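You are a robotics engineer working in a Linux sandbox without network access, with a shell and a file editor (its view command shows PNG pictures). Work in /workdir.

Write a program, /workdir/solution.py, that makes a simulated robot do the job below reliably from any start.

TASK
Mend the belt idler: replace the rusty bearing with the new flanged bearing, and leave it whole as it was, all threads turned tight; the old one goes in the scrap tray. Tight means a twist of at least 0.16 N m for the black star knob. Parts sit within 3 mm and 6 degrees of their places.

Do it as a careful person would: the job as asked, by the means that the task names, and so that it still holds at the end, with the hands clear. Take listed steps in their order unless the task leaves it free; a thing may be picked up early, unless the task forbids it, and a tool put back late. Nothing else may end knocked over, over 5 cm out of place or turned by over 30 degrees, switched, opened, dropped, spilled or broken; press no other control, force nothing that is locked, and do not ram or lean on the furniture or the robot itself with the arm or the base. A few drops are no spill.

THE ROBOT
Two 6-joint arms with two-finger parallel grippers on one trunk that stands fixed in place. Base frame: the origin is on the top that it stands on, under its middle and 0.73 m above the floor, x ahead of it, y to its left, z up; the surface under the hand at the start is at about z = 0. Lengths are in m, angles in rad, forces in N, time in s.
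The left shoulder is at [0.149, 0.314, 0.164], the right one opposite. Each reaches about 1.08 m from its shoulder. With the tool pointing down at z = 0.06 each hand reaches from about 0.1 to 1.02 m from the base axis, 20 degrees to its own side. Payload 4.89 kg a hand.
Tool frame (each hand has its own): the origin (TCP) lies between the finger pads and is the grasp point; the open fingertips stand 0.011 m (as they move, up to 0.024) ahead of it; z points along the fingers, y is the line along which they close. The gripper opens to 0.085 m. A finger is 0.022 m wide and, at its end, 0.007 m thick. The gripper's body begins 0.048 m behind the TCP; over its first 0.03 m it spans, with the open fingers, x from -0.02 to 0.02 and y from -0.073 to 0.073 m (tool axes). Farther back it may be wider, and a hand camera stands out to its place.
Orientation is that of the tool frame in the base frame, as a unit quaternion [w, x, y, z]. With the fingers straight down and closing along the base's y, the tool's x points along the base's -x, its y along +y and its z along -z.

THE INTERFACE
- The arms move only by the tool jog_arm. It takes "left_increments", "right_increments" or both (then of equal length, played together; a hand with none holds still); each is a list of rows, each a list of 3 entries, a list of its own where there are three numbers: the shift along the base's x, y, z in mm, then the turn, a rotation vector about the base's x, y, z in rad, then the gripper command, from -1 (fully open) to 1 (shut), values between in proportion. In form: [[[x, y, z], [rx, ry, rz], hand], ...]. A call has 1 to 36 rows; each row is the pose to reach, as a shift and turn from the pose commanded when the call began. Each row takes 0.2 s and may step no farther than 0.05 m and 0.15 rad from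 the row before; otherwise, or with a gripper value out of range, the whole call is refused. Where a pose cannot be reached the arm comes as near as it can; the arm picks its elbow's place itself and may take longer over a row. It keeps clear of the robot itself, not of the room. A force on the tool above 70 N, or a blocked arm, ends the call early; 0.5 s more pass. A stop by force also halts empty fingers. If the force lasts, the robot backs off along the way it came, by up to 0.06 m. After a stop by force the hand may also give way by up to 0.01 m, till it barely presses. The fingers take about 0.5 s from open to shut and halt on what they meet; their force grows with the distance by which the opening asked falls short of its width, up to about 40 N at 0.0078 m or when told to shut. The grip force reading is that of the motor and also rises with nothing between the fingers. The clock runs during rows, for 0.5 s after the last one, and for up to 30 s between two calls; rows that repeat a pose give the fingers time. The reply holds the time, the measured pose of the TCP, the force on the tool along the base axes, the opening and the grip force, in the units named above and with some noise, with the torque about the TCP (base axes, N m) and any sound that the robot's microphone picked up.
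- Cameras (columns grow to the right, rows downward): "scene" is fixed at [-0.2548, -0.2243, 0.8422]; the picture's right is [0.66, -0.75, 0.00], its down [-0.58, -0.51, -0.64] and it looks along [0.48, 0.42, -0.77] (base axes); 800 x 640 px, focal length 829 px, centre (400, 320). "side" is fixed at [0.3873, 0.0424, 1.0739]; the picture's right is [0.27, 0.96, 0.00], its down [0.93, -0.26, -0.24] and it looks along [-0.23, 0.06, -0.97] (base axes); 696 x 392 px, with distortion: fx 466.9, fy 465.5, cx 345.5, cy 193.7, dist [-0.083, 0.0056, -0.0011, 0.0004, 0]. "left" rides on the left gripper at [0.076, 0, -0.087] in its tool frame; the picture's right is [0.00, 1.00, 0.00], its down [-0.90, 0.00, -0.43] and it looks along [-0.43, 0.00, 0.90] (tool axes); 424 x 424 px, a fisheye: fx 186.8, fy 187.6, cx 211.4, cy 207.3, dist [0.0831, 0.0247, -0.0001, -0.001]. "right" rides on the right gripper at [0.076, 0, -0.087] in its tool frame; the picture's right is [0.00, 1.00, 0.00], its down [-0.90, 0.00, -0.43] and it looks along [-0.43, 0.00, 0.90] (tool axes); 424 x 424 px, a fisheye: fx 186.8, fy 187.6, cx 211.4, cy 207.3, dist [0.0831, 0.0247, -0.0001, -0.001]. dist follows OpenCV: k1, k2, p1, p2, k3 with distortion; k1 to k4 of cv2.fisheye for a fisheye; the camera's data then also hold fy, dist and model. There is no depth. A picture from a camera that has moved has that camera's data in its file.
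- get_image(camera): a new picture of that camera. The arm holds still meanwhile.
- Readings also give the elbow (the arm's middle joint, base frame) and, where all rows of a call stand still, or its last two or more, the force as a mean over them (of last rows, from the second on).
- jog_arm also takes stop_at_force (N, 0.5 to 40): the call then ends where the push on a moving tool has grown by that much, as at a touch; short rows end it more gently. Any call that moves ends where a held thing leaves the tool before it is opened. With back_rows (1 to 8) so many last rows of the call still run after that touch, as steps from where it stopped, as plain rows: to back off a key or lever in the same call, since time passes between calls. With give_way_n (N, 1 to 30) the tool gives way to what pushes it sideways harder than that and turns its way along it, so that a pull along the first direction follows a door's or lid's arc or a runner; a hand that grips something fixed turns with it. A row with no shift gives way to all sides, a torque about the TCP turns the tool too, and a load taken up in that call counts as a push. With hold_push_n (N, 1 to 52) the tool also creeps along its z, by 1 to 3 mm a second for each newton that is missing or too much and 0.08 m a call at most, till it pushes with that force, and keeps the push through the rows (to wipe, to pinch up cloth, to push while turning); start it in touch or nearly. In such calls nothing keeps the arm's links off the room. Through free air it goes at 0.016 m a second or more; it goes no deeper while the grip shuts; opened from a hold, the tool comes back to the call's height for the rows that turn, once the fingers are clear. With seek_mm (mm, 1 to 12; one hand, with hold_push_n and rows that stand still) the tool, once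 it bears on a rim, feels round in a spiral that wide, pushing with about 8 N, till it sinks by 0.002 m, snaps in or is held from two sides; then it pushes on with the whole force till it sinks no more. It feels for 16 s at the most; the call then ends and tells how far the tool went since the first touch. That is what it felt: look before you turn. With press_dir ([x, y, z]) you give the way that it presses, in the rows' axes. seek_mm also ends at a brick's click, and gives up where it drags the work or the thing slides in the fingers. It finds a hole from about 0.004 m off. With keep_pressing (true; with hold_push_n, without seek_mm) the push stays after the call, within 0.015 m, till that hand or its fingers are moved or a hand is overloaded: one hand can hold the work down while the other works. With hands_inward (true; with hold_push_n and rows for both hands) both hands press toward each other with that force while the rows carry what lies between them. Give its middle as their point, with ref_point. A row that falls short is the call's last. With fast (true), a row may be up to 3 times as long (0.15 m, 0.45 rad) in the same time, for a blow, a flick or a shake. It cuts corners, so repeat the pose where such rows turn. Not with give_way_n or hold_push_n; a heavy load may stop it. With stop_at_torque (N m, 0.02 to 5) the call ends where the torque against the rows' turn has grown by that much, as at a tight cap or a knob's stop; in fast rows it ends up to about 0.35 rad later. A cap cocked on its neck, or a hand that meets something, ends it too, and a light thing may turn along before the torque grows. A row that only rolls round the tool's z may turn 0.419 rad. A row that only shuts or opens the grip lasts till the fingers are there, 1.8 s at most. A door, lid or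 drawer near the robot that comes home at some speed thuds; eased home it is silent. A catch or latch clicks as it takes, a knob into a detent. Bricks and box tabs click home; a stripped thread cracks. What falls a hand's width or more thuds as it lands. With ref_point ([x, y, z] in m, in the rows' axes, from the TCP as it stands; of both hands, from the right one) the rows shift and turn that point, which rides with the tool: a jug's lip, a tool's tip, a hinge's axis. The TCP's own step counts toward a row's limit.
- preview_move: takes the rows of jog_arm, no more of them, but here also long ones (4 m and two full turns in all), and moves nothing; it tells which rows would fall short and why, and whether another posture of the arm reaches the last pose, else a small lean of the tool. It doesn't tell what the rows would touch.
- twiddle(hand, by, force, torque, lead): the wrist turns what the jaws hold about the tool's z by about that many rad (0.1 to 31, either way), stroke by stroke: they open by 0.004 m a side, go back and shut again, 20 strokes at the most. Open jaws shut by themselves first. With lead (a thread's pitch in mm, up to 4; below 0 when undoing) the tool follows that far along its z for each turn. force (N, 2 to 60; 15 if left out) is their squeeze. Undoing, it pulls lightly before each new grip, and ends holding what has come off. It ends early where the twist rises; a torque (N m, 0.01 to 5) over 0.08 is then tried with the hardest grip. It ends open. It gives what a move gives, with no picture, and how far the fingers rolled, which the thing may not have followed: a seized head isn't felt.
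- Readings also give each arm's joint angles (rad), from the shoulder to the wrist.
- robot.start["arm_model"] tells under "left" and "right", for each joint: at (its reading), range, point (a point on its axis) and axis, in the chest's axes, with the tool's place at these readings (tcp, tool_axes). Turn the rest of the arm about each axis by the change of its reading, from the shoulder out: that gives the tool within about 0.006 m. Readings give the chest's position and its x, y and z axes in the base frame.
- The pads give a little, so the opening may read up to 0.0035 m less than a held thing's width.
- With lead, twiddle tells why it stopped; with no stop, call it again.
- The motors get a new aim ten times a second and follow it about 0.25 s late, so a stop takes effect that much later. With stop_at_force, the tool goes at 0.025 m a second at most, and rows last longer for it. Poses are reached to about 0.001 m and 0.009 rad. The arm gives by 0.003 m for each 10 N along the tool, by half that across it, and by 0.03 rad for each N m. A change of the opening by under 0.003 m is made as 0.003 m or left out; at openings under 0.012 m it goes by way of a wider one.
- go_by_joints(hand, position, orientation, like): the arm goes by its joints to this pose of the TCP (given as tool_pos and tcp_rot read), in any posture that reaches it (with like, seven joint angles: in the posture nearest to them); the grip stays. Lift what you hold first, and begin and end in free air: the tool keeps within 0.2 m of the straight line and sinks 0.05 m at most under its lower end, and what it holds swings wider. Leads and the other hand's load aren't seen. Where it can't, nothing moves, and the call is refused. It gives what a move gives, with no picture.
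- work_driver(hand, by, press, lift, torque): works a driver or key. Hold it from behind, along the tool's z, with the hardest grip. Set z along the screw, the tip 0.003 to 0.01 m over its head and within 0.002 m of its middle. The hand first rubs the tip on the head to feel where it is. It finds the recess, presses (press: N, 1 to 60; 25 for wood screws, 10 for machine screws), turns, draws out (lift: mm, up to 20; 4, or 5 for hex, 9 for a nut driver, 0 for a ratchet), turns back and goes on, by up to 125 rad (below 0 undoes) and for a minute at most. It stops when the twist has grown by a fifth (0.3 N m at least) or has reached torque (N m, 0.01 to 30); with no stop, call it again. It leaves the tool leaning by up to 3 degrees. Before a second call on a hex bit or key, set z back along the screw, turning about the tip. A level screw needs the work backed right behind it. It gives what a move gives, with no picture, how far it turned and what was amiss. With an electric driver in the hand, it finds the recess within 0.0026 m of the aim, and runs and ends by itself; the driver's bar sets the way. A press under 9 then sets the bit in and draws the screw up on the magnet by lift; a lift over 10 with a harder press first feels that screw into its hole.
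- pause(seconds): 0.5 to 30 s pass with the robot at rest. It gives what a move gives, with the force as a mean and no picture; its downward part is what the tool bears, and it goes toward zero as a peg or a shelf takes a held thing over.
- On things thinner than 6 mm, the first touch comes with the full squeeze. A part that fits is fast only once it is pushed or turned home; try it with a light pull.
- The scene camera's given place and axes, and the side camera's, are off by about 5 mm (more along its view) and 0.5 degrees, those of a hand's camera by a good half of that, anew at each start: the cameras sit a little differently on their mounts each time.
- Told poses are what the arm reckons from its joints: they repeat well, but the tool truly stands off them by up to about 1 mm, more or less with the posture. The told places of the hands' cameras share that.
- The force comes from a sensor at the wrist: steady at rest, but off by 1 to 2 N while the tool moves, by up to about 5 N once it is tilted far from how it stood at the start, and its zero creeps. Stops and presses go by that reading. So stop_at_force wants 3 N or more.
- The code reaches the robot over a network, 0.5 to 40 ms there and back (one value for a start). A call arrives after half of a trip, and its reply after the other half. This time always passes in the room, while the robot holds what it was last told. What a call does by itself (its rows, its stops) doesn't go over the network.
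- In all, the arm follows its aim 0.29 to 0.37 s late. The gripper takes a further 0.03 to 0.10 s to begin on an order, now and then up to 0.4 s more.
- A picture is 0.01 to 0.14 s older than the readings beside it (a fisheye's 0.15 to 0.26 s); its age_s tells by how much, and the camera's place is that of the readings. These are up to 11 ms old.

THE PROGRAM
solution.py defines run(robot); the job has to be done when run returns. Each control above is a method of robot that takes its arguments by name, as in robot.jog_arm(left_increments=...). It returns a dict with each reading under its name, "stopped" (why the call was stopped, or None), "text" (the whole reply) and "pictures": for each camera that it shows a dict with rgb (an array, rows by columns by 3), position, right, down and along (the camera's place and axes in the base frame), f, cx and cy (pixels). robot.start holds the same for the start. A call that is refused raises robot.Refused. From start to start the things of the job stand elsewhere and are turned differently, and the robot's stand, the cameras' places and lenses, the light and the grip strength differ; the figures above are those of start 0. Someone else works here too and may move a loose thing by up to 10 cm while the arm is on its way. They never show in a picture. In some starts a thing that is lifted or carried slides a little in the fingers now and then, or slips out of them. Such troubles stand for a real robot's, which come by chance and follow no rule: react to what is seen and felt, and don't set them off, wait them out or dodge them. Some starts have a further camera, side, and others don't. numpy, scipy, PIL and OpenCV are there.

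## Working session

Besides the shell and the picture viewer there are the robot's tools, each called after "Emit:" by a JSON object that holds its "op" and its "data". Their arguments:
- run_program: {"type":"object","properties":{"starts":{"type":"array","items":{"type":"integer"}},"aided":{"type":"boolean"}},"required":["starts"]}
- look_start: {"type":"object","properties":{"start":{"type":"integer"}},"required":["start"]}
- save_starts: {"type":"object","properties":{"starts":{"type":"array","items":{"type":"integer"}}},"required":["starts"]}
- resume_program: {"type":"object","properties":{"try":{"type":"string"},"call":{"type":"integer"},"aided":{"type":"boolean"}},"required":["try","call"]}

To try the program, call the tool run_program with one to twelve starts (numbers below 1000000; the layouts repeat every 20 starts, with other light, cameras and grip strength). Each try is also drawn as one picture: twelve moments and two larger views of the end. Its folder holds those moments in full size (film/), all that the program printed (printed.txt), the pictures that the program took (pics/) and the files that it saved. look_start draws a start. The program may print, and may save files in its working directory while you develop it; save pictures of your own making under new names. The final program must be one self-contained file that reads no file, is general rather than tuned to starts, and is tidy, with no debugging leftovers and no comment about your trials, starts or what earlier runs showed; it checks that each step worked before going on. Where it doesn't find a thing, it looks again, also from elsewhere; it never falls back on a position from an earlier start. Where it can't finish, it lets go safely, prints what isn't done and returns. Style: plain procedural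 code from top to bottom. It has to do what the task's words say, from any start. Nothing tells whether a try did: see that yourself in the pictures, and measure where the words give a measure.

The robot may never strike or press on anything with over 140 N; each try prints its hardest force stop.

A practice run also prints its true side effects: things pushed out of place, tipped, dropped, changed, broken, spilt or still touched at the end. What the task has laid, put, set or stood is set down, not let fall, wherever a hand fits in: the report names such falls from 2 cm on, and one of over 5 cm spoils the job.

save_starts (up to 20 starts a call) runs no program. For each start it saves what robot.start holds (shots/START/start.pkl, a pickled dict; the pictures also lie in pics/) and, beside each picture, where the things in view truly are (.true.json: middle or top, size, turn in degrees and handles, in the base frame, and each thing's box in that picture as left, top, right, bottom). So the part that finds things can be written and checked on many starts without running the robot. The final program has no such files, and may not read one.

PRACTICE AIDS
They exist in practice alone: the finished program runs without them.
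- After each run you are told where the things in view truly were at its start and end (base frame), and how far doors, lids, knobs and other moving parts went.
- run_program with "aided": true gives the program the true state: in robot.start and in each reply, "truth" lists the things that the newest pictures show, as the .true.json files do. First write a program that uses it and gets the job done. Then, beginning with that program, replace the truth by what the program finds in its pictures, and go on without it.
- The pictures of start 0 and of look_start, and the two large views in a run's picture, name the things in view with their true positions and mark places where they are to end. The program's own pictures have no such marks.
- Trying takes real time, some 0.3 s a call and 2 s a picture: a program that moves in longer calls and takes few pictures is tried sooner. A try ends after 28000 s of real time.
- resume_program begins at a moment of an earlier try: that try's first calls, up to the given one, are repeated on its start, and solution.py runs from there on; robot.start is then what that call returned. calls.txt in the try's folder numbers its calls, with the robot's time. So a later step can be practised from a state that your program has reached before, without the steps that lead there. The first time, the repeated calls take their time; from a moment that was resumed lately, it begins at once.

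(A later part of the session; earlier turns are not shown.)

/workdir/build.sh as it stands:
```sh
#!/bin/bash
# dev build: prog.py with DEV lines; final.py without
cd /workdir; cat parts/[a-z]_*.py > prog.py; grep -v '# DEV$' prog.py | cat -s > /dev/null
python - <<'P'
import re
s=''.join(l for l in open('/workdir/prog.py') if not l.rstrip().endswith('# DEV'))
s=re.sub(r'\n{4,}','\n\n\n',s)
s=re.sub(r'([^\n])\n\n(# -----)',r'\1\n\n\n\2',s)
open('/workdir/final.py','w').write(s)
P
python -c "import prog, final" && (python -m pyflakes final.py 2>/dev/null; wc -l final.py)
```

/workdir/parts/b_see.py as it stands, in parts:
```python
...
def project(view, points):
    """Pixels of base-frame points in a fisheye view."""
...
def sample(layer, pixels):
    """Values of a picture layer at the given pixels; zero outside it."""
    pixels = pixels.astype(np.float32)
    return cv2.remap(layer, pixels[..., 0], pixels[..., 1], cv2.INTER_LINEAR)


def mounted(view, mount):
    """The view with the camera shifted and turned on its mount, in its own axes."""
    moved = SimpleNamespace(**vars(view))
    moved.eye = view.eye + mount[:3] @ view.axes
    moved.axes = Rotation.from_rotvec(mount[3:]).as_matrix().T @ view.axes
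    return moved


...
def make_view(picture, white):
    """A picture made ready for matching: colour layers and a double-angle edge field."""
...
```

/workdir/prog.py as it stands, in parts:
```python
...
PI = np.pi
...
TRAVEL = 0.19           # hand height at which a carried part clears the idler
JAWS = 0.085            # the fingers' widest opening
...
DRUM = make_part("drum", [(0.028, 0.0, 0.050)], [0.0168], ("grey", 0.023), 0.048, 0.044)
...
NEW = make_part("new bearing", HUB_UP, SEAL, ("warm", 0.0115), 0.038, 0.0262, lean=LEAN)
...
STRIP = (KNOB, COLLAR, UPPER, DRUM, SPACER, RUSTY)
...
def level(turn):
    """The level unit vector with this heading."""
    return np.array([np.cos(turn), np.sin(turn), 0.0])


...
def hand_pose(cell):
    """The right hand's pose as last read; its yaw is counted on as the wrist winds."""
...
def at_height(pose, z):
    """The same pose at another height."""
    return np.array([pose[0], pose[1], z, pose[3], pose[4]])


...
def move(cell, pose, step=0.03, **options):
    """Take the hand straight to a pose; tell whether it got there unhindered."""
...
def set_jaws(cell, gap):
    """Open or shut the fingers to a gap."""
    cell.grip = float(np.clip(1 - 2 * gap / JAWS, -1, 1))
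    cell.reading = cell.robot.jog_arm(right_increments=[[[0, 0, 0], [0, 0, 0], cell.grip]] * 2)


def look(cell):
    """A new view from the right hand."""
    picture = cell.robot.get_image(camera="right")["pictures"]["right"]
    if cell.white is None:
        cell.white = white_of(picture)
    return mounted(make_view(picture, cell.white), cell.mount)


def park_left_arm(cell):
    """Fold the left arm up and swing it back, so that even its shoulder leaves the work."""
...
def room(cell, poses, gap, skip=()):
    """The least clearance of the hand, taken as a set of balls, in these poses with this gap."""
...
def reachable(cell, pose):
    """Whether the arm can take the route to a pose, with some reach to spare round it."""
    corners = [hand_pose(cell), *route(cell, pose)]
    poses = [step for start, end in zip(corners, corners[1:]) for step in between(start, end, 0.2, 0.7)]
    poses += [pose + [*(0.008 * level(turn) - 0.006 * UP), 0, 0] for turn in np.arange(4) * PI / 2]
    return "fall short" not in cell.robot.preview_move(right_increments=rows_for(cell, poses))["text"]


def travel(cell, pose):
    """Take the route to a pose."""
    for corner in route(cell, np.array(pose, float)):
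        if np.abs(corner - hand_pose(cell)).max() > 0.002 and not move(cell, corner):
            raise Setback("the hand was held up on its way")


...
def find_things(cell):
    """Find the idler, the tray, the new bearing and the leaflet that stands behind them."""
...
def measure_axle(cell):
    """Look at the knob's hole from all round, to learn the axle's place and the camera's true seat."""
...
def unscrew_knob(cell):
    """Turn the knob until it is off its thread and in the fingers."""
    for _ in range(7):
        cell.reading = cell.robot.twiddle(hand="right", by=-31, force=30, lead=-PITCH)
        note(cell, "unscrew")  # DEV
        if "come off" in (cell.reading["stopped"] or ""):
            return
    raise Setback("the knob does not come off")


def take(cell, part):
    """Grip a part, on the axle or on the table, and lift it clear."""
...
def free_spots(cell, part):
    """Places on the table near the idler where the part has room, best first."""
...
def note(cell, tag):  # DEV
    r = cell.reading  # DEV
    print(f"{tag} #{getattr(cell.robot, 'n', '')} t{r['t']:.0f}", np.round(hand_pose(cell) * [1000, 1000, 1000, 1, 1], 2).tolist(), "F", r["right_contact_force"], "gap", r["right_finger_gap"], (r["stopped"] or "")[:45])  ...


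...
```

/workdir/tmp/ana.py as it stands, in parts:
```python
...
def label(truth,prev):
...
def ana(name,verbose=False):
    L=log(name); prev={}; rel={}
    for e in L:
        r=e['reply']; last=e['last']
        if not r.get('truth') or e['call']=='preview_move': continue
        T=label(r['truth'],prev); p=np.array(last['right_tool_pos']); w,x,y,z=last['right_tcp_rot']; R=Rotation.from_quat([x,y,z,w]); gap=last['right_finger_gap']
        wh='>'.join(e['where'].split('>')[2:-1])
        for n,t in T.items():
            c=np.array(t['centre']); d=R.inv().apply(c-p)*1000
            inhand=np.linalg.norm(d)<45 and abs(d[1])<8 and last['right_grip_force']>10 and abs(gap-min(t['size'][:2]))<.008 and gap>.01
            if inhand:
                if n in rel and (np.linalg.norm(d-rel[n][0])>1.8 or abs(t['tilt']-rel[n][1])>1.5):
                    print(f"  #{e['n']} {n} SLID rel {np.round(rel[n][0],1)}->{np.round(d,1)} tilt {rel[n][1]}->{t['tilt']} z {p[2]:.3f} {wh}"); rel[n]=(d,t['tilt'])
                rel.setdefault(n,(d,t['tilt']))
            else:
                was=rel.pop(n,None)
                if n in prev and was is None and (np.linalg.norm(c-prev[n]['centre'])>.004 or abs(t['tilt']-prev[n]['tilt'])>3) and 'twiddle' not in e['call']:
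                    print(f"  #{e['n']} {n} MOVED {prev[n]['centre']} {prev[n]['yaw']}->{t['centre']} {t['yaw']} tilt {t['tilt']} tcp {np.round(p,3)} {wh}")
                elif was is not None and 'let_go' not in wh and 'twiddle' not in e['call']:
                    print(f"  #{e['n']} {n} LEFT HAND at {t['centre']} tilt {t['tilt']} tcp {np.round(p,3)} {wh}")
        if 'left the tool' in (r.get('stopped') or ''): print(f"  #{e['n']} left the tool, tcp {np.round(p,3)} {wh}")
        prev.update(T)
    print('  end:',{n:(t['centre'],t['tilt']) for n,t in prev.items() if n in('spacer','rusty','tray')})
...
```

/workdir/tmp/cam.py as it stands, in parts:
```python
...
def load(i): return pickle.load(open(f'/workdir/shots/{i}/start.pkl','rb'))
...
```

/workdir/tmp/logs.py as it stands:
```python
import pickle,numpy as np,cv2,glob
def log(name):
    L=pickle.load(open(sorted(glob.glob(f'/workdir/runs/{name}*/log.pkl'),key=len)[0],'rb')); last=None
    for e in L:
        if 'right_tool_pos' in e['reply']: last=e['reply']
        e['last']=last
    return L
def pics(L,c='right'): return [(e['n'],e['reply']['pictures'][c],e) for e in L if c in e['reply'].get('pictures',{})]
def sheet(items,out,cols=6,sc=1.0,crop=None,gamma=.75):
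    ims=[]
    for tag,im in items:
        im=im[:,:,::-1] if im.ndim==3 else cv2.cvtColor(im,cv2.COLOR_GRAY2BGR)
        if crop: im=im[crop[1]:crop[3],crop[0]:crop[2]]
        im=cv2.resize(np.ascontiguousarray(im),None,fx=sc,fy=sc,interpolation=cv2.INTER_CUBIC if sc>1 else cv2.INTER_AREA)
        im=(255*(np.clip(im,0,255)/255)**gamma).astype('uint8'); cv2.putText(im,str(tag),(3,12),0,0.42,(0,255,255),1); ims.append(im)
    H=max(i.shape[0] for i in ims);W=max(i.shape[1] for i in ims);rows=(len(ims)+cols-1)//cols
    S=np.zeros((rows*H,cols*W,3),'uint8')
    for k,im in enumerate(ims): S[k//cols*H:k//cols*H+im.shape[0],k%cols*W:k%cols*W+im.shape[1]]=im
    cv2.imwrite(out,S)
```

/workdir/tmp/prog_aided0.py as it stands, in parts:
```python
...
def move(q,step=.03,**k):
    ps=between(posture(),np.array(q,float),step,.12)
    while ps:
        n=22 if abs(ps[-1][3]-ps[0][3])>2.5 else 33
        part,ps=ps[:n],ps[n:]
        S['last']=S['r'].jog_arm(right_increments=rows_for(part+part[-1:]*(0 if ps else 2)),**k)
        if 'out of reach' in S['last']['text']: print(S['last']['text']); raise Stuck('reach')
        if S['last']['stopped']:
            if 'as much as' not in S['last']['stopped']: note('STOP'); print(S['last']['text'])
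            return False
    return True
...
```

View /workdir/tmp/a.png

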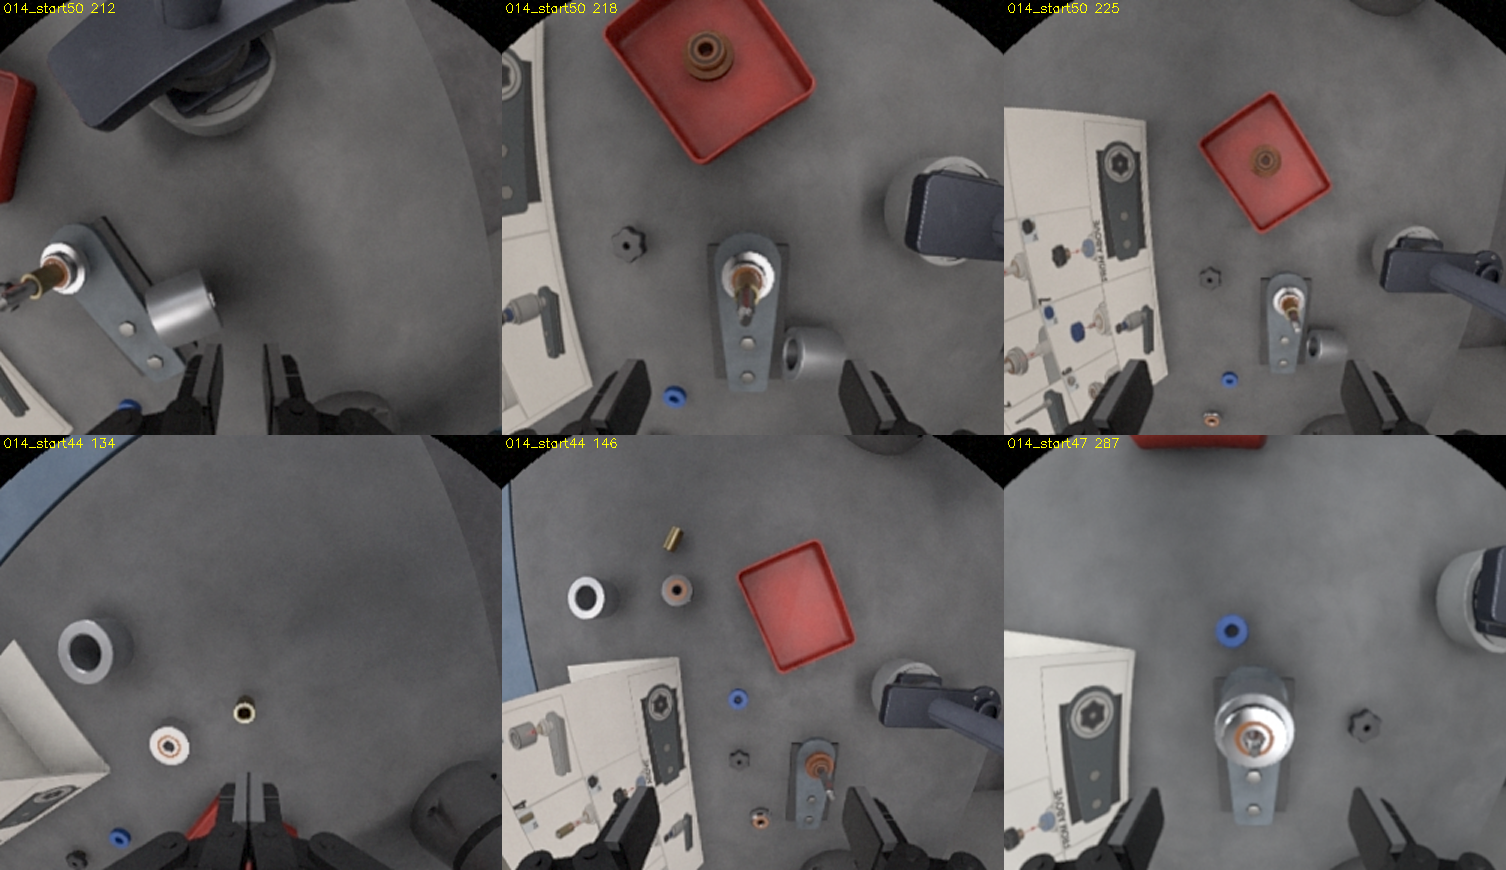

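```bash
cd /workdir; cat > tmp/s5.py <<'E'
import sys;sys.path.insert(0,'/workdir/tmp')
from logs import *
exec(''.join(open('/workdir/parts/'+f).read() for f in ['a_head.py','b_see.py','c_find.py']))
L=log('014_start50'); P=pics(L); ax=np.array([.185,.065,0])
import re
m=np.array([float(x) for x in re.search(r'mount \[([^\]]*)\]',open('runs/014_start50/dev.txt').read()).group(1).split()])/1000
it=[]
sel=[p for p in P if 'come_over' in p[2]['where']][5:6]+[P[4],P[5],P[7]]
for z in (0.008,0.022):
  for n,p,e in sel:
    v=mounted(make_view(p,np.ones(3,'float32')),m)
    X,Y=np.meshgrid(np.arange(-.07,.07,.0005),np.arange(-.06,.16,.0005))
    im=sample(p['rgb'],project(v,ax+np.dstack([X,Y,0*X+z])))
    im=np.clip(im*1.7,0,255).astype('uint8')
    for k in range(0,280,20): im[::20,k]=(0,255,0)
    im[118:123,138:143]=(255,0,0)
    it.append((f'{n} z{z}',im))
sheet(it,'tmp/a.png',cols=4,sc=1.15,gamma=1)
E
python tmp/s5.py
```

```text
(no output)
```

View /workdir/tmp/a.png

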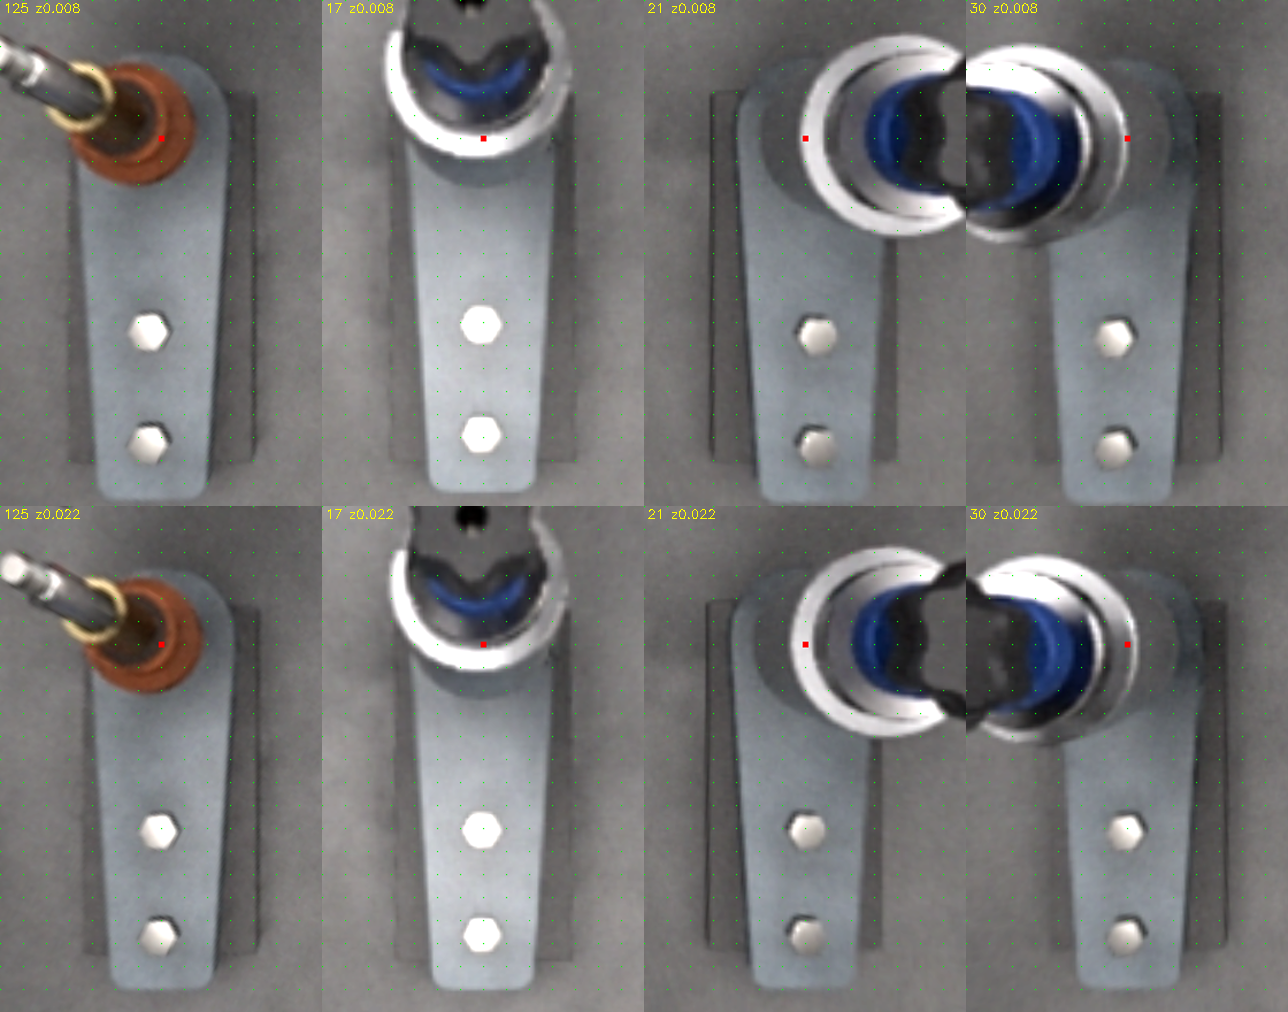

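```bash
cd /workdir; cat > tmp/probe2.py <<'E'

def run(robot):
    cell = SimpleNamespace(robot=robot, reading=robot.start, grip=-1.0, white=None, mount=np.zeros(6),
                           axle=None, tray=None, leaflet=None, places={})
    rng=np.random.default_rng(int(abs(robot.start['pictures']['right']['rgb'].sum()))%100000)
    park_left_arm(cell); move(cell, at_height(hand_pose(cell), 0.36)); find_things(cell); measure_axle(cell)
    for k,part in enumerate((NEW,)+STRIP):
        try:
            take(cell,part)
            spot=free_spots(cell,DRUM)[0]
            if rng.random()<.3: spot=cell.axle.foot+rng.uniform(.06,.09)*level(rng.uniform(0,2*PI))
            for i in range(20):
                pose=np.array([*spot[:2],TRAVEL,rng.uniform(-1.5,3.5),part.lean+rng.choice([-1,1,1])*rng.uniform(.3,1.0)])
                if -.7<pose[4]<1.1 and room(cell,[pose],JAWS)>.01 and reachable(cell,pose): break
            travel(cell,pose)
        except (Setback,GiveUp) as e: print('probe',e)
        set_jaws(cell,JAWS); cell.reading=robot.pause(seconds=4)
        here=hand_pose(cell); print('DROP',part.name,robot.n)
        move(cell,[*here[:4],0])
        for yaw in ((PI/2,-PI/2) if here[3]>0 else (-PI/2,PI/2)):
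            try: travel(cell,[*here[:2],TRAVEL,yaw,0])
            except Setback: pass
            look(cell)
        cell.places[part.name]=SimpleNamespace(foot=np.array([*here[:2],0]),turn=0.)
E
./build.sh; cat tmp/probe2.py >> prog.py
```

```text
770 final.py
```

Emit:
{"op": "run_program", "data": {"starts": [60,61,62,63,65,67,68,70,73,76], "aided": true}}

```text
start 60: the program ran to its end; ended at 482 s after 187 calls; force stops 1, the hardest at 94 N; side effects: idler bearing top was dropped, not set down; idler collar was dropped, not set down; idler bearing new was dropped, not set down; picture: runs/015_start60/film.png
truly, at the start (base frame, m): flanged bearing middle [0.112, 0.167, 0.01], turned 8.0 degrees; idler drum middle [0.235, 0.115, 0.073], turned -90.0 degrees; flanged bearing middle [0.235, 0.115, 0.098], turned -90.0 degrees; thrust collar middle [0.235, 0.115, 0.114], turned -90.0 degrees; black star knob middle [0.235, 0.115, 0.132], turned -90.0 degrees; rusty bearing middle [0.235, 0.115, 0.048], turned -90.0 degrees; scrap tray top [0.159, -0.082, 0.004], turned 158.0 degrees; idler leaflet middle [0.541, 0.063, 0.133], turned -100.0 degrees
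truly, at the end (base frame, m): flanged bearing middle [0.123, 0.126, 0.01], turned 68.0 degrees; brass spacer middle [0.235, 0.115, 0.073], turned -89.0 degrees; idler drum middle [0.235, 0.115, 0.073], turned -87.0 degrees; flanged bearing middle [0.155, 0.388, 0.01], turned -30.0 degrees; thrust collar middle [0.423, -0.017, 0.015], turned 84.0 degrees; black star knob middle [0.348, 0.109, 0.015], turned 97.0 degrees; rusty bearing middle [0.235, 0.115, 0.048], turned -89.0 degrees; scrap tray top [0.159, -0.082, 0.004], turned 158.0 degrees; scrap tray middle [0.159, -0.082, 0.015], turned 158.0 degrees; idler leaflet middle [0.542, 0.063, 0.133], turned -100.0 degrees

start 61: the program ran to its end; ended at 528 s after 201 calls; force stops 0; side effects: idler bearing old was dropped, not set down; idler bearing new was dropped, not set down; idler bearing top was dropped, not set down; idler roller was dropped, not set down; idler collar was dropped, not set down; picture: runs/015_start61/film.png
truly, at the start (base frame, m): flanged bearing middle [0.188, -0.117, 0.01], turned 76.0 degrees; idler drum middle [0.185, 0.015, 0.073], turned -90.0 degrees; flanged bearing middle [0.185, 0.015, 0.098], turned -90.0 degrees; thrust collar middle [0.185, 0.015, 0.114], turned -90.0 degrees; black star knob middle [0.185, 0.015, 0.132], turned -90.0 degrees; rusty bearing middle [0.185, 0.015, 0.048], turned -90.0 degrees; scrap tray top [0.353, -0.188, 0.004], turned -122.0 degrees; idler leaflet middle [0.49, 0.145, 0.133], turned -89.0 degrees; carton leaflet middle [0.786, 0.185, 0.133], turned 90.0 degrees; scrap tray middle [0.353, -0.188, 0.015], turned -122.0 degrees
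truly, at the end (base frame, m):

start 62: the program ran to its end; ended at 526 s after 193 calls; force stops 1, the hardest at 96 N; side effects: idler bearing old was dropped, not set down; idler bearing new was dropped, not set down; idler bearing top was dropped, not set down; idler roller was dropped, not set down; idler collar was dropped, not set down; picture: runs/015_start62/film.png
truly, at the start (base frame, m): flanged bearing middle [0.317, 0.058, 0.01], turned 16.0 degrees; idler drum middle [0.235, 0.115, 0.073], turned -90.0 degrees; flanged bearing middle [0.235, 0.115, 0.098], turned -90.0 degrees; thrust collar middle [0.235, 0.115, 0.114], turned -90.0 degrees; black star knob middle [0.235, 0.115, 0.132], turned -90.0 degrees; scrap tray top [0.282, -0.143, 0.004], turned 11.0 degrees; idler leaflet middle [0.584, 0.078, 0.133], turned -88.0 degrees
truly, at the end (base frame, m): flanged bearing middle [0.364, 0.085, 0.01], turned 72.0 degrees; brass spacer middle [0.325, 0.049, 0.01], turned 163.0 degrees; idler drum middle [0.235, 0.66, 0.025], turned -69.0 degrees; flanged bearing middle [0.265, -0.001, 0.01], turned -2.0 degrees; thrust collar middle [0.328, 0.413, 0.006], turned -80.0 degrees; black star knob middle [0.066, -0.066, 0.014], turned -111.0 degrees; rusty bearing middle [0.298, 0.076, 0.01], turned 26.0 degrees; scrap tray top [0.282, -0.143, 0.004], turned 11.0 degrees; scrap tray middle [0.282, -0.143, 0.015], turned 11.0 degrees; idler leaflet middle [0.584, 0.078, 0.133], turned -88.0 degrees

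start 63: the program ran to its end; ended at 532 s after 202 calls; force stops 0; side effects: idler bearing old was dropped, not set down; idler bearing new was dropped, not set down; idler collar was dropped, not set down; idler bearing top was dropped, not set down; idler roller was dropped, not set down; picture: runs/015_start63/film.png
truly, at the start (base frame, m): flanged bearing middle [0.322, -0.016, 0.01], turned 101.0 degrees; idler drum middle [0.285, 0.065, 0.073], turned -90.0 degrees; flanged bearing middle [0.285, 0.065, 0.098], turned -90.0 degrees; thrust collar middle [0.285, 0.065, 0.114], turned -90.0 degrees; black star knob middle [0.285, 0.065, 0.132], turned -90.0 degrees; scrap tray top [0.295, -0.244, 0.004], turned -109.0 degrees; idler leaflet middle [0.595, 0.012, 0.133], turned -100.0 degrees; scrap tray middle [0.295, -0.244, 0.015], turned -109.0 degrees; carton leaflet middle [0.886, 0.235, 0.133], turned 90.0 degrees
truly, at the end (base frame, m): flanged bearing middle [0.416, -0.167, 0.01], turned 107.0 degrees; brass spacer middle [0.378, 0.087, 0.01], turned 40.0 degrees; idler drum middle [0.166, 0.287, 0.025], turned 72.0 degrees; flanged bearing middle [0.169, 0.004, 0.01], turned -92.0 degrees; thrust collar middle [0.351, 0.128, 0.006], turned 27.0 degrees; black star knob middle [0.039, -0.325, 0.015], turned -76.0 degrees; rusty bearing middle [0.401, 0.256, 0.01], turned -130.0 degrees; scrap tray top [0.295, -0.244, 0.004], turned -109.0 degrees; idler leaflet middle [0.595, 0.012, 0.133], turned -100.0 degrees

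start 65: the program ran to its end; ended at 536 s after 209 calls; force stops 0; side effects: idler leaflet is still touched; idler bearing old was dropped, not set down; idler collar was dropped, not set down; idler bearing new was dropped, not set down; idler bearing top was dropped, not set down; idler roller was dropped, not set down; picture: runs/015_start65/film.png
truly, at the start (base frame, m): flanged bearing middle [0.256, -0.023, 0.01], turned -19.0 degrees; idler drum middle [0.235, 0.115, 0.073], turned -90.0 degrees; flanged bearing middle [0.235, 0.115, 0.098], turned -90.0 degrees; thrust collar middle [0.235, 0.115, 0.114], turned -90.0 degrees; black star knob middle [0.235, 0.115, 0.132], turned -90.0 degrees; scrap tray top [0.237, -0.191, 0.004], turned 167.0 degrees; idler leaflet middle [0.474, 0.157, 0.133], turned -73.0 degrees
truly, at the end (base frame, m): flanged bearing middle [0.016, -0.159, 0.01], turned 10.0 degrees; brass spacer middle [0.365, -0.395, 0.015], turned 77.0 degrees; idler drum middle [0.553, -0.161, 0.025], turned -108.0 degrees; flanged bearing middle [0.465, -0.248, 0.01], turned -85.0 degrees; thrust collar middle [0.249, -0.07, 0.015], turned 113.0 degrees; black star knob middle [0.228, -0.023, 0.015], turned -132.0 degrees; rusty bearing middle [0.007, 0.276, 0.01], turned 85.0 degrees; scrap tray top [0.237, -0.193, 0.004], turned 166.0 degrees; idler leaflet middle [0.497, 0.166, 0.133], turned -77.0 degrees; carton leaflet middle [0.836, 0.285, 0.133], turned 90.0 degrees

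start 67: the program ran to its end; ended at 541 s after 202 calls; force stops 0; side effects: idler bearing old was dropped, not set down; idler roller was dropped, not set down; idler collar was dropped, not set down; idler bearing new was dropped, not set down; idler bearing top was dropped, not set down; picture: runs/015_start67/film.png
truly, at the start (base frame, m): flanged bearing middle [0.182, -0.067, 0.01], turned 128.0 degrees; idler drum middle [0.235, 0.115, 0.073], turned -90.0 degrees; flanged bearing middle [0.235, 0.115, 0.098], turned -90.0 degrees; thrust collar middle [0.235, 0.115, 0.114], turned -90.0 degrees; black star knob middle [0.235, 0.115, 0.132], turned -90.0 degrees; scrap tray top [0.279, -0.197, 0.004], turned -95.0 degrees; idler leaflet middle [0.494, 0.248, 0.133], turned -103.0 degrees; scrap tray middle [0.279, -0.197, 0.015], turned -95.0 degrees
truly, at the end (base frame, m): flanged bearing middle [0.221, -0.072, 0.01], turned -93.0 degrees; brass spacer middle [0.327, -0.026, 0.01], turned -28.0 degrees; idler drum middle [0.322, 0.045, 0.025], turned 82.0 degrees; flanged bearing middle [0.243, 0.198, 0.036], turned 137.0 degrees; thrust collar middle [0.229, 0.53, 0.006], turned 119.0 degrees; black star knob middle [0.135, 0.095, 0.015], turned -36.0 degrees; rusty bearing middle [0.117, -0.123, 0.01], turned 56.0 degrees; scrap tray top [0.279, -0.197, 0.004], turned -95.0 degrees; scrap tray middle [0.279, -0.197, 0.015], turned -95.0 degrees

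start 68: the program ran to its end; ended at 495 s after 180 calls; force stops 1, the hardest at 70 N; side effects: idler bearing top was dropped, not set down; idler collar was dropped, not set down; idler bearing new was dropped, not set down; picture: runs/015_start68/film.png
truly, at the start (base frame, m): flanged bearing middle [0.329, 0.008, 0.01], turned -84.0 degrees; idler drum middle [0.235, 0.115, 0.073], turned -90.0 degrees; flanged bearing middle [0.235, 0.115, 0.098], turned -90.0 degrees; thrust collar middle [0.235, 0.115, 0.114], turned -90.0 degrees; black star knob middle [0.235, 0.115, 0.132], turned -90.0 degrees; scrap tray top [0.388, -0.209, 0.004], turned -114.0 degrees; idler leaflet middle [0.572, 0.251, 0.133], turned -82.0 degrees; scrap tray middle [0.388, -0.209, 0.015], turned -114.0 degrees
truly, at the end (base frame, m): flanged bearing middle [0.161, 0.105, 0.01], turned 74.0 degrees; brass spacer middle [0.235, 0.115, 0.073], turned -90.0 degrees; idler drum middle [0.235, 0.115, 0.073], turned -87.0 degrees; flanged bearing middle [0.274, 0.064, 0.01], turned -73.0 degrees; thrust collar middle [0.409, 0.115, 0.006], turned 169.0 degrees; black star knob middle [0.169, 0.312, 0.014], turned -9.0 degrees; scrap tray top [0.388, -0.209, 0.004], turned -114.0 degrees; idler leaflet middle [0.572, 0.251, 0.133], turned -82.0 degrees; scrap tray middle [0.388, -0.209, 0.015], turned -114.0 degrees

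start 70: the program ran to its end; ended at 549 s after 205 calls; force stops 0; side effects: idler bearing old was dropped, not set down; idler bearing new was dropped, not set down; idler roller was dropped, not set down; idler collar was dropped, not set down; idler bearing top was dropped, not set down; picture: runs/015_start70/film.png
truly, at the start (base frame, m): flanged bearing middle [0.317, 0.138, 0.01], turned 127.0 degrees; idler drum middle [0.185, 0.065, 0.073], turned -90.0 degrees; flanged bearing middle [0.185, 0.065, 0.098], turned -90.0 degrees; thrust collar middle [0.185, 0.065, 0.114], turned -90.0 degrees; black star knob middle [0.185, 0.065, 0.132], turned -90.0 degrees; scrap tray top [0.219, -0.121, 0.004], turned -56.0 degrees; idler leaflet middle [0.487, 0.018, 0.133], turned -92.0 degrees
truly, at the end (base frame, m): flanged bearing middle [0.246, 0.012, 0.01], turned 125.0 degrees; brass spacer middle [0.207, -0.008, 0.01], turned -90.0 degrees; idler drum middle [0.085, 0.002, 0.029], turned 65.0 degrees; flanged bearing middle [0.306, 0.162, 0.01], turned -81.0 degrees; thrust collar middle [-0.129, 0.177, 0.006], turned 173.0 degrees; black star knob middle [0.31, 0.341, 0.015], turned 119.0 degrees; rusty bearing middle [0.426, 0.359, 0.01], turned 35.0 degrees; scrap tray top [0.219, -0.121, 0.004], turned -56.0 degrees; idler leaflet middle [0.487, 0.018, 0.133], turned -92.0 degrees; carton leaflet middle [0.786, 0.235, 0.133], turned 90.0 degrees

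start 73: the program ran to its end; ended at 523 s after 198 calls; force stops 0; side effects: idler bearing old was dropped, not set down; idler bearing top was dropped, not set down; idler collar was dropped, not set down; idler bearing new was dropped, not set down; picture: runs/015_start73/film.png
truly, at the start (base frame, m): flanged bearing middle [0.284, -0.006, 0.01], turned -147.0 degrees; idler drum middle [0.235, 0.115, 0.073], turned -90.0 degrees; flanged bearing middle [0.235, 0.115, 0.098], turned -90.0 degrees; thrust collar middle [0.235, 0.115, 0.114], turned -90.0 degrees; black star knob middle [0.235, 0.115, 0.132], turned -90.0 degrees; scrap tray top [0.281, -0.206, 0.004], turned -106.0 degrees; idler leaflet middle [0.54, 0.129, 0.133], turned -94.0 degrees
truly, at the end (base frame, m): flanged bearing middle [0.218, 0.023, 0.01], turned -8.0 degrees; brass spacer middle [0.355, -0.01, 0.015], turned -36.0 degrees; idler drum middle [0.147, -0.064, 0.025], turned -73.0 degrees; flanged bearing middle [0.327, 0.31, 0.01], turned -162.0 degrees; thrust collar middle [0.18, 0.19, 0.011], turned -174.0 degrees; black star knob middle [0.147, 0.012, 0.012], turned -2.0 degrees; rusty bearing middle [0.438, 0.236, 0.01], turned -150.0 degrees; scrap tray top [0.281, -0.206, 0.004], turned -106.0 degrees; idler leaflet middle [0.547, 0.127, 0.133], turned -96.0 degrees

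start 76: the program ran to its end; ended at 546 s after 216 calls; force stops 0; side effects: idler bearing old was dropped, not set down; idler bearing new was dropped, not set down; idler roller was dropped, not set down; idler collar was dropped, not set down; picture: runs/015_start76/film.png
truly, at the start (base frame, m): flanged bearing middle [0.016, -0.123, 0.01], turned 57.0 degrees; idler drum middle [0.235, 0.015, 0.073], turned -90.0 degrees; flanged bearing middle [0.235, 0.015, 0.098], turned -90.0 degrees; thrust collar middle [0.235, 0.015, 0.114], turned -90.0 degrees; black star knob middle [0.235, 0.015, 0.132], turned -90.0 degrees; rusty bearing middle [0.235, 0.015, 0.048], turned -90.0 degrees; scrap tray top [0.247, -0.347, 0.004], turned -71.0 degrees; idler leaflet middle [0.454, 0.123, 0.133], turned -93.0 degrees; carton leaflet middle [0.836, 0.185, 0.133], turned 90.0 degrees
truly, at the end (base frame, m): flanged bearing middle [0.255, -0.11, 0.01], turned 82.0 degrees; brass spacer middle [0.444, -0.148, 0.01], turned 26.0 degrees; idler drum middle [0.101, -0.244, 0.025], turned -63.0 degrees; flanged bearing middle [0.337, -0.187, 0.01], turned -112.0 degrees; thrust collar middle [0.282, 0.46, 0.015], turned 75.0 degrees; black star knob middle [-0.033, 0.165, 0.014], turned -41.0 degrees; rusty bearing middle [0.253, 0.259, 0.01], turned 145.0 degrees; scrap tray top [0.248, -0.35, 0.004], turned -69.0 degrees; idler leaflet middle [0.454, 0.123, 0.133], turned -93.0 degrees
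```

```bash
cd /workdir; python - <<'E'
import sys;sys.path.insert(0,'/workdir/tmp')
from ana import *
for s in (60,62,68,65,73):
    L=log(f'015_start{s}'); prev={}
    for i,e in enumerate(L):
        r=e['reply']; st=r.get('stopped') or ''
        T=label(r.get('truth') or [],prev)
        if st and 'as much as' not in st and 'come off' not in st: print(s,e['n'],e['where'],L[i-1]['last']['right_tool_pos'],'->',r['right_tool_pos'],r['right_tcp_rot'],r['right_contact_force'],st[:150])
        if 'leaf' in T and 'leaf' in prev and np.linalg.norm(np.subtract(T['leaf']['centre'],prev['leaf']['centre']))>.002: print(s,e['n'],'leaf moved',e['where'],e['call'],L[i-1]['last']['right_tool_pos'],e['last']['right_tool_pos'],prev['leaf']['centre'],T['leaf']['centre'])
        prev.update(T)
E
grep -E "probe|DROP" runs/015_start6[08]/dev.txt | cut -c1-120
```

```text
60 149 run>take>move [0.2343, 0.1149, 0.0922] -> [0.2341, 0.1149, 0.175] [-0.001, -0.706, 0.708, 0.001] [-0.3, 0.6, -0.1] stopped in row 7 (right hand): the held thing left the tool; the commanded pose is now the measured one
60 182 run>travel>move [0.2378, 0.1297, 0.0635] -> [0.2376, 0.1285, 0.0647] [-0.032, -0.609, 0.792, -0.021] [0.4, 1.3, -0.2] stopped in row 2 (right hand): the force on the tool passed its limit at 94 N (the readings are from after the stop); the commanded pose is now the me
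62 161 run>take>move [0.2346, 0.1155, 0.0898] -> [0.2347, 0.1145, 0.1303] [-0.004, -0.706, 0.708, -0.001] [2.2, -2.9, 4.8] stopped in row 7 (right hand): the force on the tool passed its limit at 96 N (the readings are from after the stop); the commanded pose is now the me
68 141 run>take>move [0.2356, 0.1145, 0.0918] -> [0.2352, 0.1142, 0.1906] [-0.002, 0.705, 0.71, 0.002] [-0.1, 0.3, 0.6] stopped in row 8 (right hand): the held thing left the tool; the commanded pose is now the measured one
68 175 run>travel>move [0.2359, 0.0996, 0.0631] -> [0.2349, 0.1009, 0.0789] [-0.012, 0.707, 0.707, 0.008] [0.1, 0.5, 0.7] stopped in row 3 (right hand): the force on the tool passed its limit at 70 N (the readings are from after the stop); the commanded pose is now the me
65 199 leaf moved run>set_jaws jog_arm [0.436, 0.2301, 0.3393] [0.4359, 0.23, 0.3394] [0.474, 0.157, 0.133] [0.485, 0.161, 0.133]
65 203 leaf moved run>travel>move jog_arm [0.4363, 0.2299, 0.3395] [0.4354, 0.2303, 0.1903] [0.485, 0.161, 0.133] [0.497, 0.166, 0.133]
73 190 leaf moved run>set_jaws jog_arm [0.3604, 0.2, 0.19] [0.3604, 0.2001, 0.1901] [0.54, 0.129, 0.133] [0.547, 0.127, 0.133]
runs/015_start60/dev.txt:DROP new bearing 54
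runs/015_start60/dev.txt:DROP star knob 85
runs/015_start60/dev.txt:DROP thrust collar 107
runs/015_start60/dev.txt:DROP upper bearing 132
runs/015_start60/dev.txt:probe the drum is not in the fingers
runs/015_start60/dev.txt:DROP drum 151
runs/015_start60/dev.txt:probe the hand met something on its way to the spacer
runs/015_start60/dev.txt:DROP spacer 164
runs/015_start60/dev.txt:probe the rusty bearing is not in the fingers
runs/015_start60/dev.txt:DROP rusty bearing 180
runs/015_start68/dev.txt:DROP new bearing 52
runs/015_start68/dev.txt:DROP star knob 81
runs/015_start68/dev.txt:DROP thrust collar 103
runs/015_start68/dev.txt:DROP upper bearing 125
runs/015_start68/dev.txt:probe the drum is not in the fingers
runs/015_start68/dev.txt:DROP drum 143
runs/015_start68/dev.txt:probe the hand met something on its way to the spacer
runs/015_start68/dev.txt:DROP spacer 157
runs/015_start68/dev.txt:probe the rusty bearing is not in the fingers
runs/015_start68/dev.txt:DROP rusty bearing 173
```

```bash
cd /workdir; mkdir -p old1; cp parts/* old1/; cat > tmp/s6.py <<'E'
import sys;sys.path.insert(0,'/workdir/tmp')
from ana import *
import re,pickle
NM={'new bearing':'new','star knob':'knob','thrust collar':'collar','upper bearing':'upper','drum':'drum','spacer':'spacer','rusty bearing':'rusty'}
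out=[]
for d in sorted(glob.glob('/workdir/runs/015*')):
    nm=d.split('/')[-1]; L=log(nm); txt=open(d+'/dev.txt').read(); P=pics(L)
    mm=re.search(r'mount \[([^\]]*)\] \[([^\]]*)\]',txt); m=np.array([float(x) for x in mm.group(1).split()])/1000; ax=np.array([float(x) for x in mm.group(2).split()])
    seen=[]
    for name,n in re.findall(r'DROP (.*) (\d+)',txt):
        n=int(n); two=[p for p in P if p[0]>n][:2]
        tr=two[1][2]['reply'].get('truth') or []
        key={'new':'flanged bearing','upper':'flanged bearing','knob':'black star knob','collar':'thrust collar','drum':'idler drum','spacer':'brass spacer','rusty':'rusty bearing'}[NM[name]]
        c=[t for t in tr if t['name']==key and t['centre'][2]<.06 and not(NM[name]=='upper' and any(np.linalg.norm(np.subtract(t['centre'],s))<.003 for s in seen))]
        if not c or np.hypot(*(c[0]['centre'][:2]-ax))<.01: print(nm,name,'no truth'); continue
        t=c[0]; seen.append(t['centre']); tcp=two[0][2]['last']['right_tool_pos']
        out.append(dict(run=nm,name=name,t=t,pics=[p[1] for p in two],white=P[1][1],mount=m,axle=ax,tcp=np.array(tcp),truth=tr))
        print(nm[4:],NM[name],t['tilt'],t['centre'][2],round(np.hypot(*(np.subtract(t['centre'],tcp)[:2])),2),end=' | ')
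    print()
pickle.dump(out,open('tmp/drops.pkl','wb'))
E
python tmp/s6.py
```

```text
start60 new 180 0.01 0.04 | start60 knob 90 0.015 0.09 | start60 collar 90 0.015 0.24 | start60 upper 0 0.01 0.2 | 015_start60 drum no truth
015_start60 spacer no truth
015_start60 rusty bearing no truth

start61 new 127 0.018 0.25 | start61 knob 90 0.015 0.07 | start61 collar 0 0.006 0.02 | start61 upper 180 0.01 0.17 | 015_start61 drum no truth
015_start61 spacer no truth
015_start61 rusty bearing no truth

start62 new 180 0.01 0.04 | start62 knob 55 0.014 0.22 | start62 collar 0 0.006 0.17 | start62 upper 180 0.01 0.02 | start62 drum 0 0.025 0.31 | 015_start62 spacer no truth
start62 rusty 0 0.01 0.0 | 
start63 new 0 0.01 0.17 | start63 knob 90 0.015 0.44 | start63 collar 0 0.006 0.08 | start63 upper 0 0.01 0.11 | start63 drum 180 0.025 0.13 | start63 spacer 90 0.01 0.04 | start63 rusty 180 0.01 0.03 | 
start65 new 0 0.01 0.32 | start65 knob 90 0.015 0.01 | start65 collar 90 0.015 0.09 | start65 upper 180 0.01 0.07 | start65 drum 0 0.025 0.02 | start65 spacer 0 0.015 0.1 | start65 rusty 0 0.01 0.43 | 
start67 new 180 0.01 0.05 | start67 knob 90 0.015 0.07 | start67 collar 180 0.006 0.17 | start67 upper 159 0.036 0.03 | start67 drum 180 0.025 0.17 | start67 spacer 90 0.01 0.02 | start67 rusty 0 0.01 0.03 | 
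start68 new 0 0.01 0.01 | start68 knob 55 0.014 0.15 | start68 collar 180 0.006 0.14 | start68 upper 180 0.01 0.1 | 015_start68 drum no truth
015_start68 spacer no truth
015_start68 rusty bearing no truth

start70 new 180 0.01 0.1 | start70 knob 90 0.015 0.04 | start70 collar 180 0.006 0.19 | start70 upper 180 0.01 0.04 | start70 drum 91 0.028 0.21 | start70 spacer 90 0.01 0.09 | start70 rusty 0 0.01 0.03 | 
start73 new 0 0.01 0.05 | start73 knob 180 0.012 0.12 | start73 collar 159 0.011 0.15 | start73 upper 0 0.01 0.04 | start73 drum 0 0.025 0.04 | start73 spacer 0 0.015 0.02 | start73 rusty 180 0.01 0.09 | 
start76 new 0 0.01 0.02 | start76 knob 55 0.014 0.13 | start76 collar 90 0.015 0.48 | start76 upper 180 0.01 0.01 | start76 drum 180 0.025 0.23 | start76 spacer 90 0.01 0.04 | start76 rusty 0 0.01 0.01 | 
```

```bash
cd /workdir; cat > tmp/s7.py <<'E'
import sys;sys.path.insert(0,'/workdir/tmp')
from logs import *
from cam import project
D=pickle.load(open('tmp/drops.pkl','rb')); it=[]
for i,d in enumerate(D):
    t=d['t']
    if (t['tilt'] in(0,180) and not(d['name']=='star knob')) or np.hypot(*(t['centre']-d['tcp'])[:2])>.26: continue
    for p in d['pics']:
        u=project(p,t['centre'])[0]; it.append((f"{i} {d['name'][:5]} {t['tilt']}",cv2.getRectSubPix(p['rgb'],(50,50),(float(u[0]),float(u[1])))))
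sheet(it,'tmp/a.png',cols=10,sc=3,gamma=.7)
E
python tmp/s7.py
```

```text
(no output)
```

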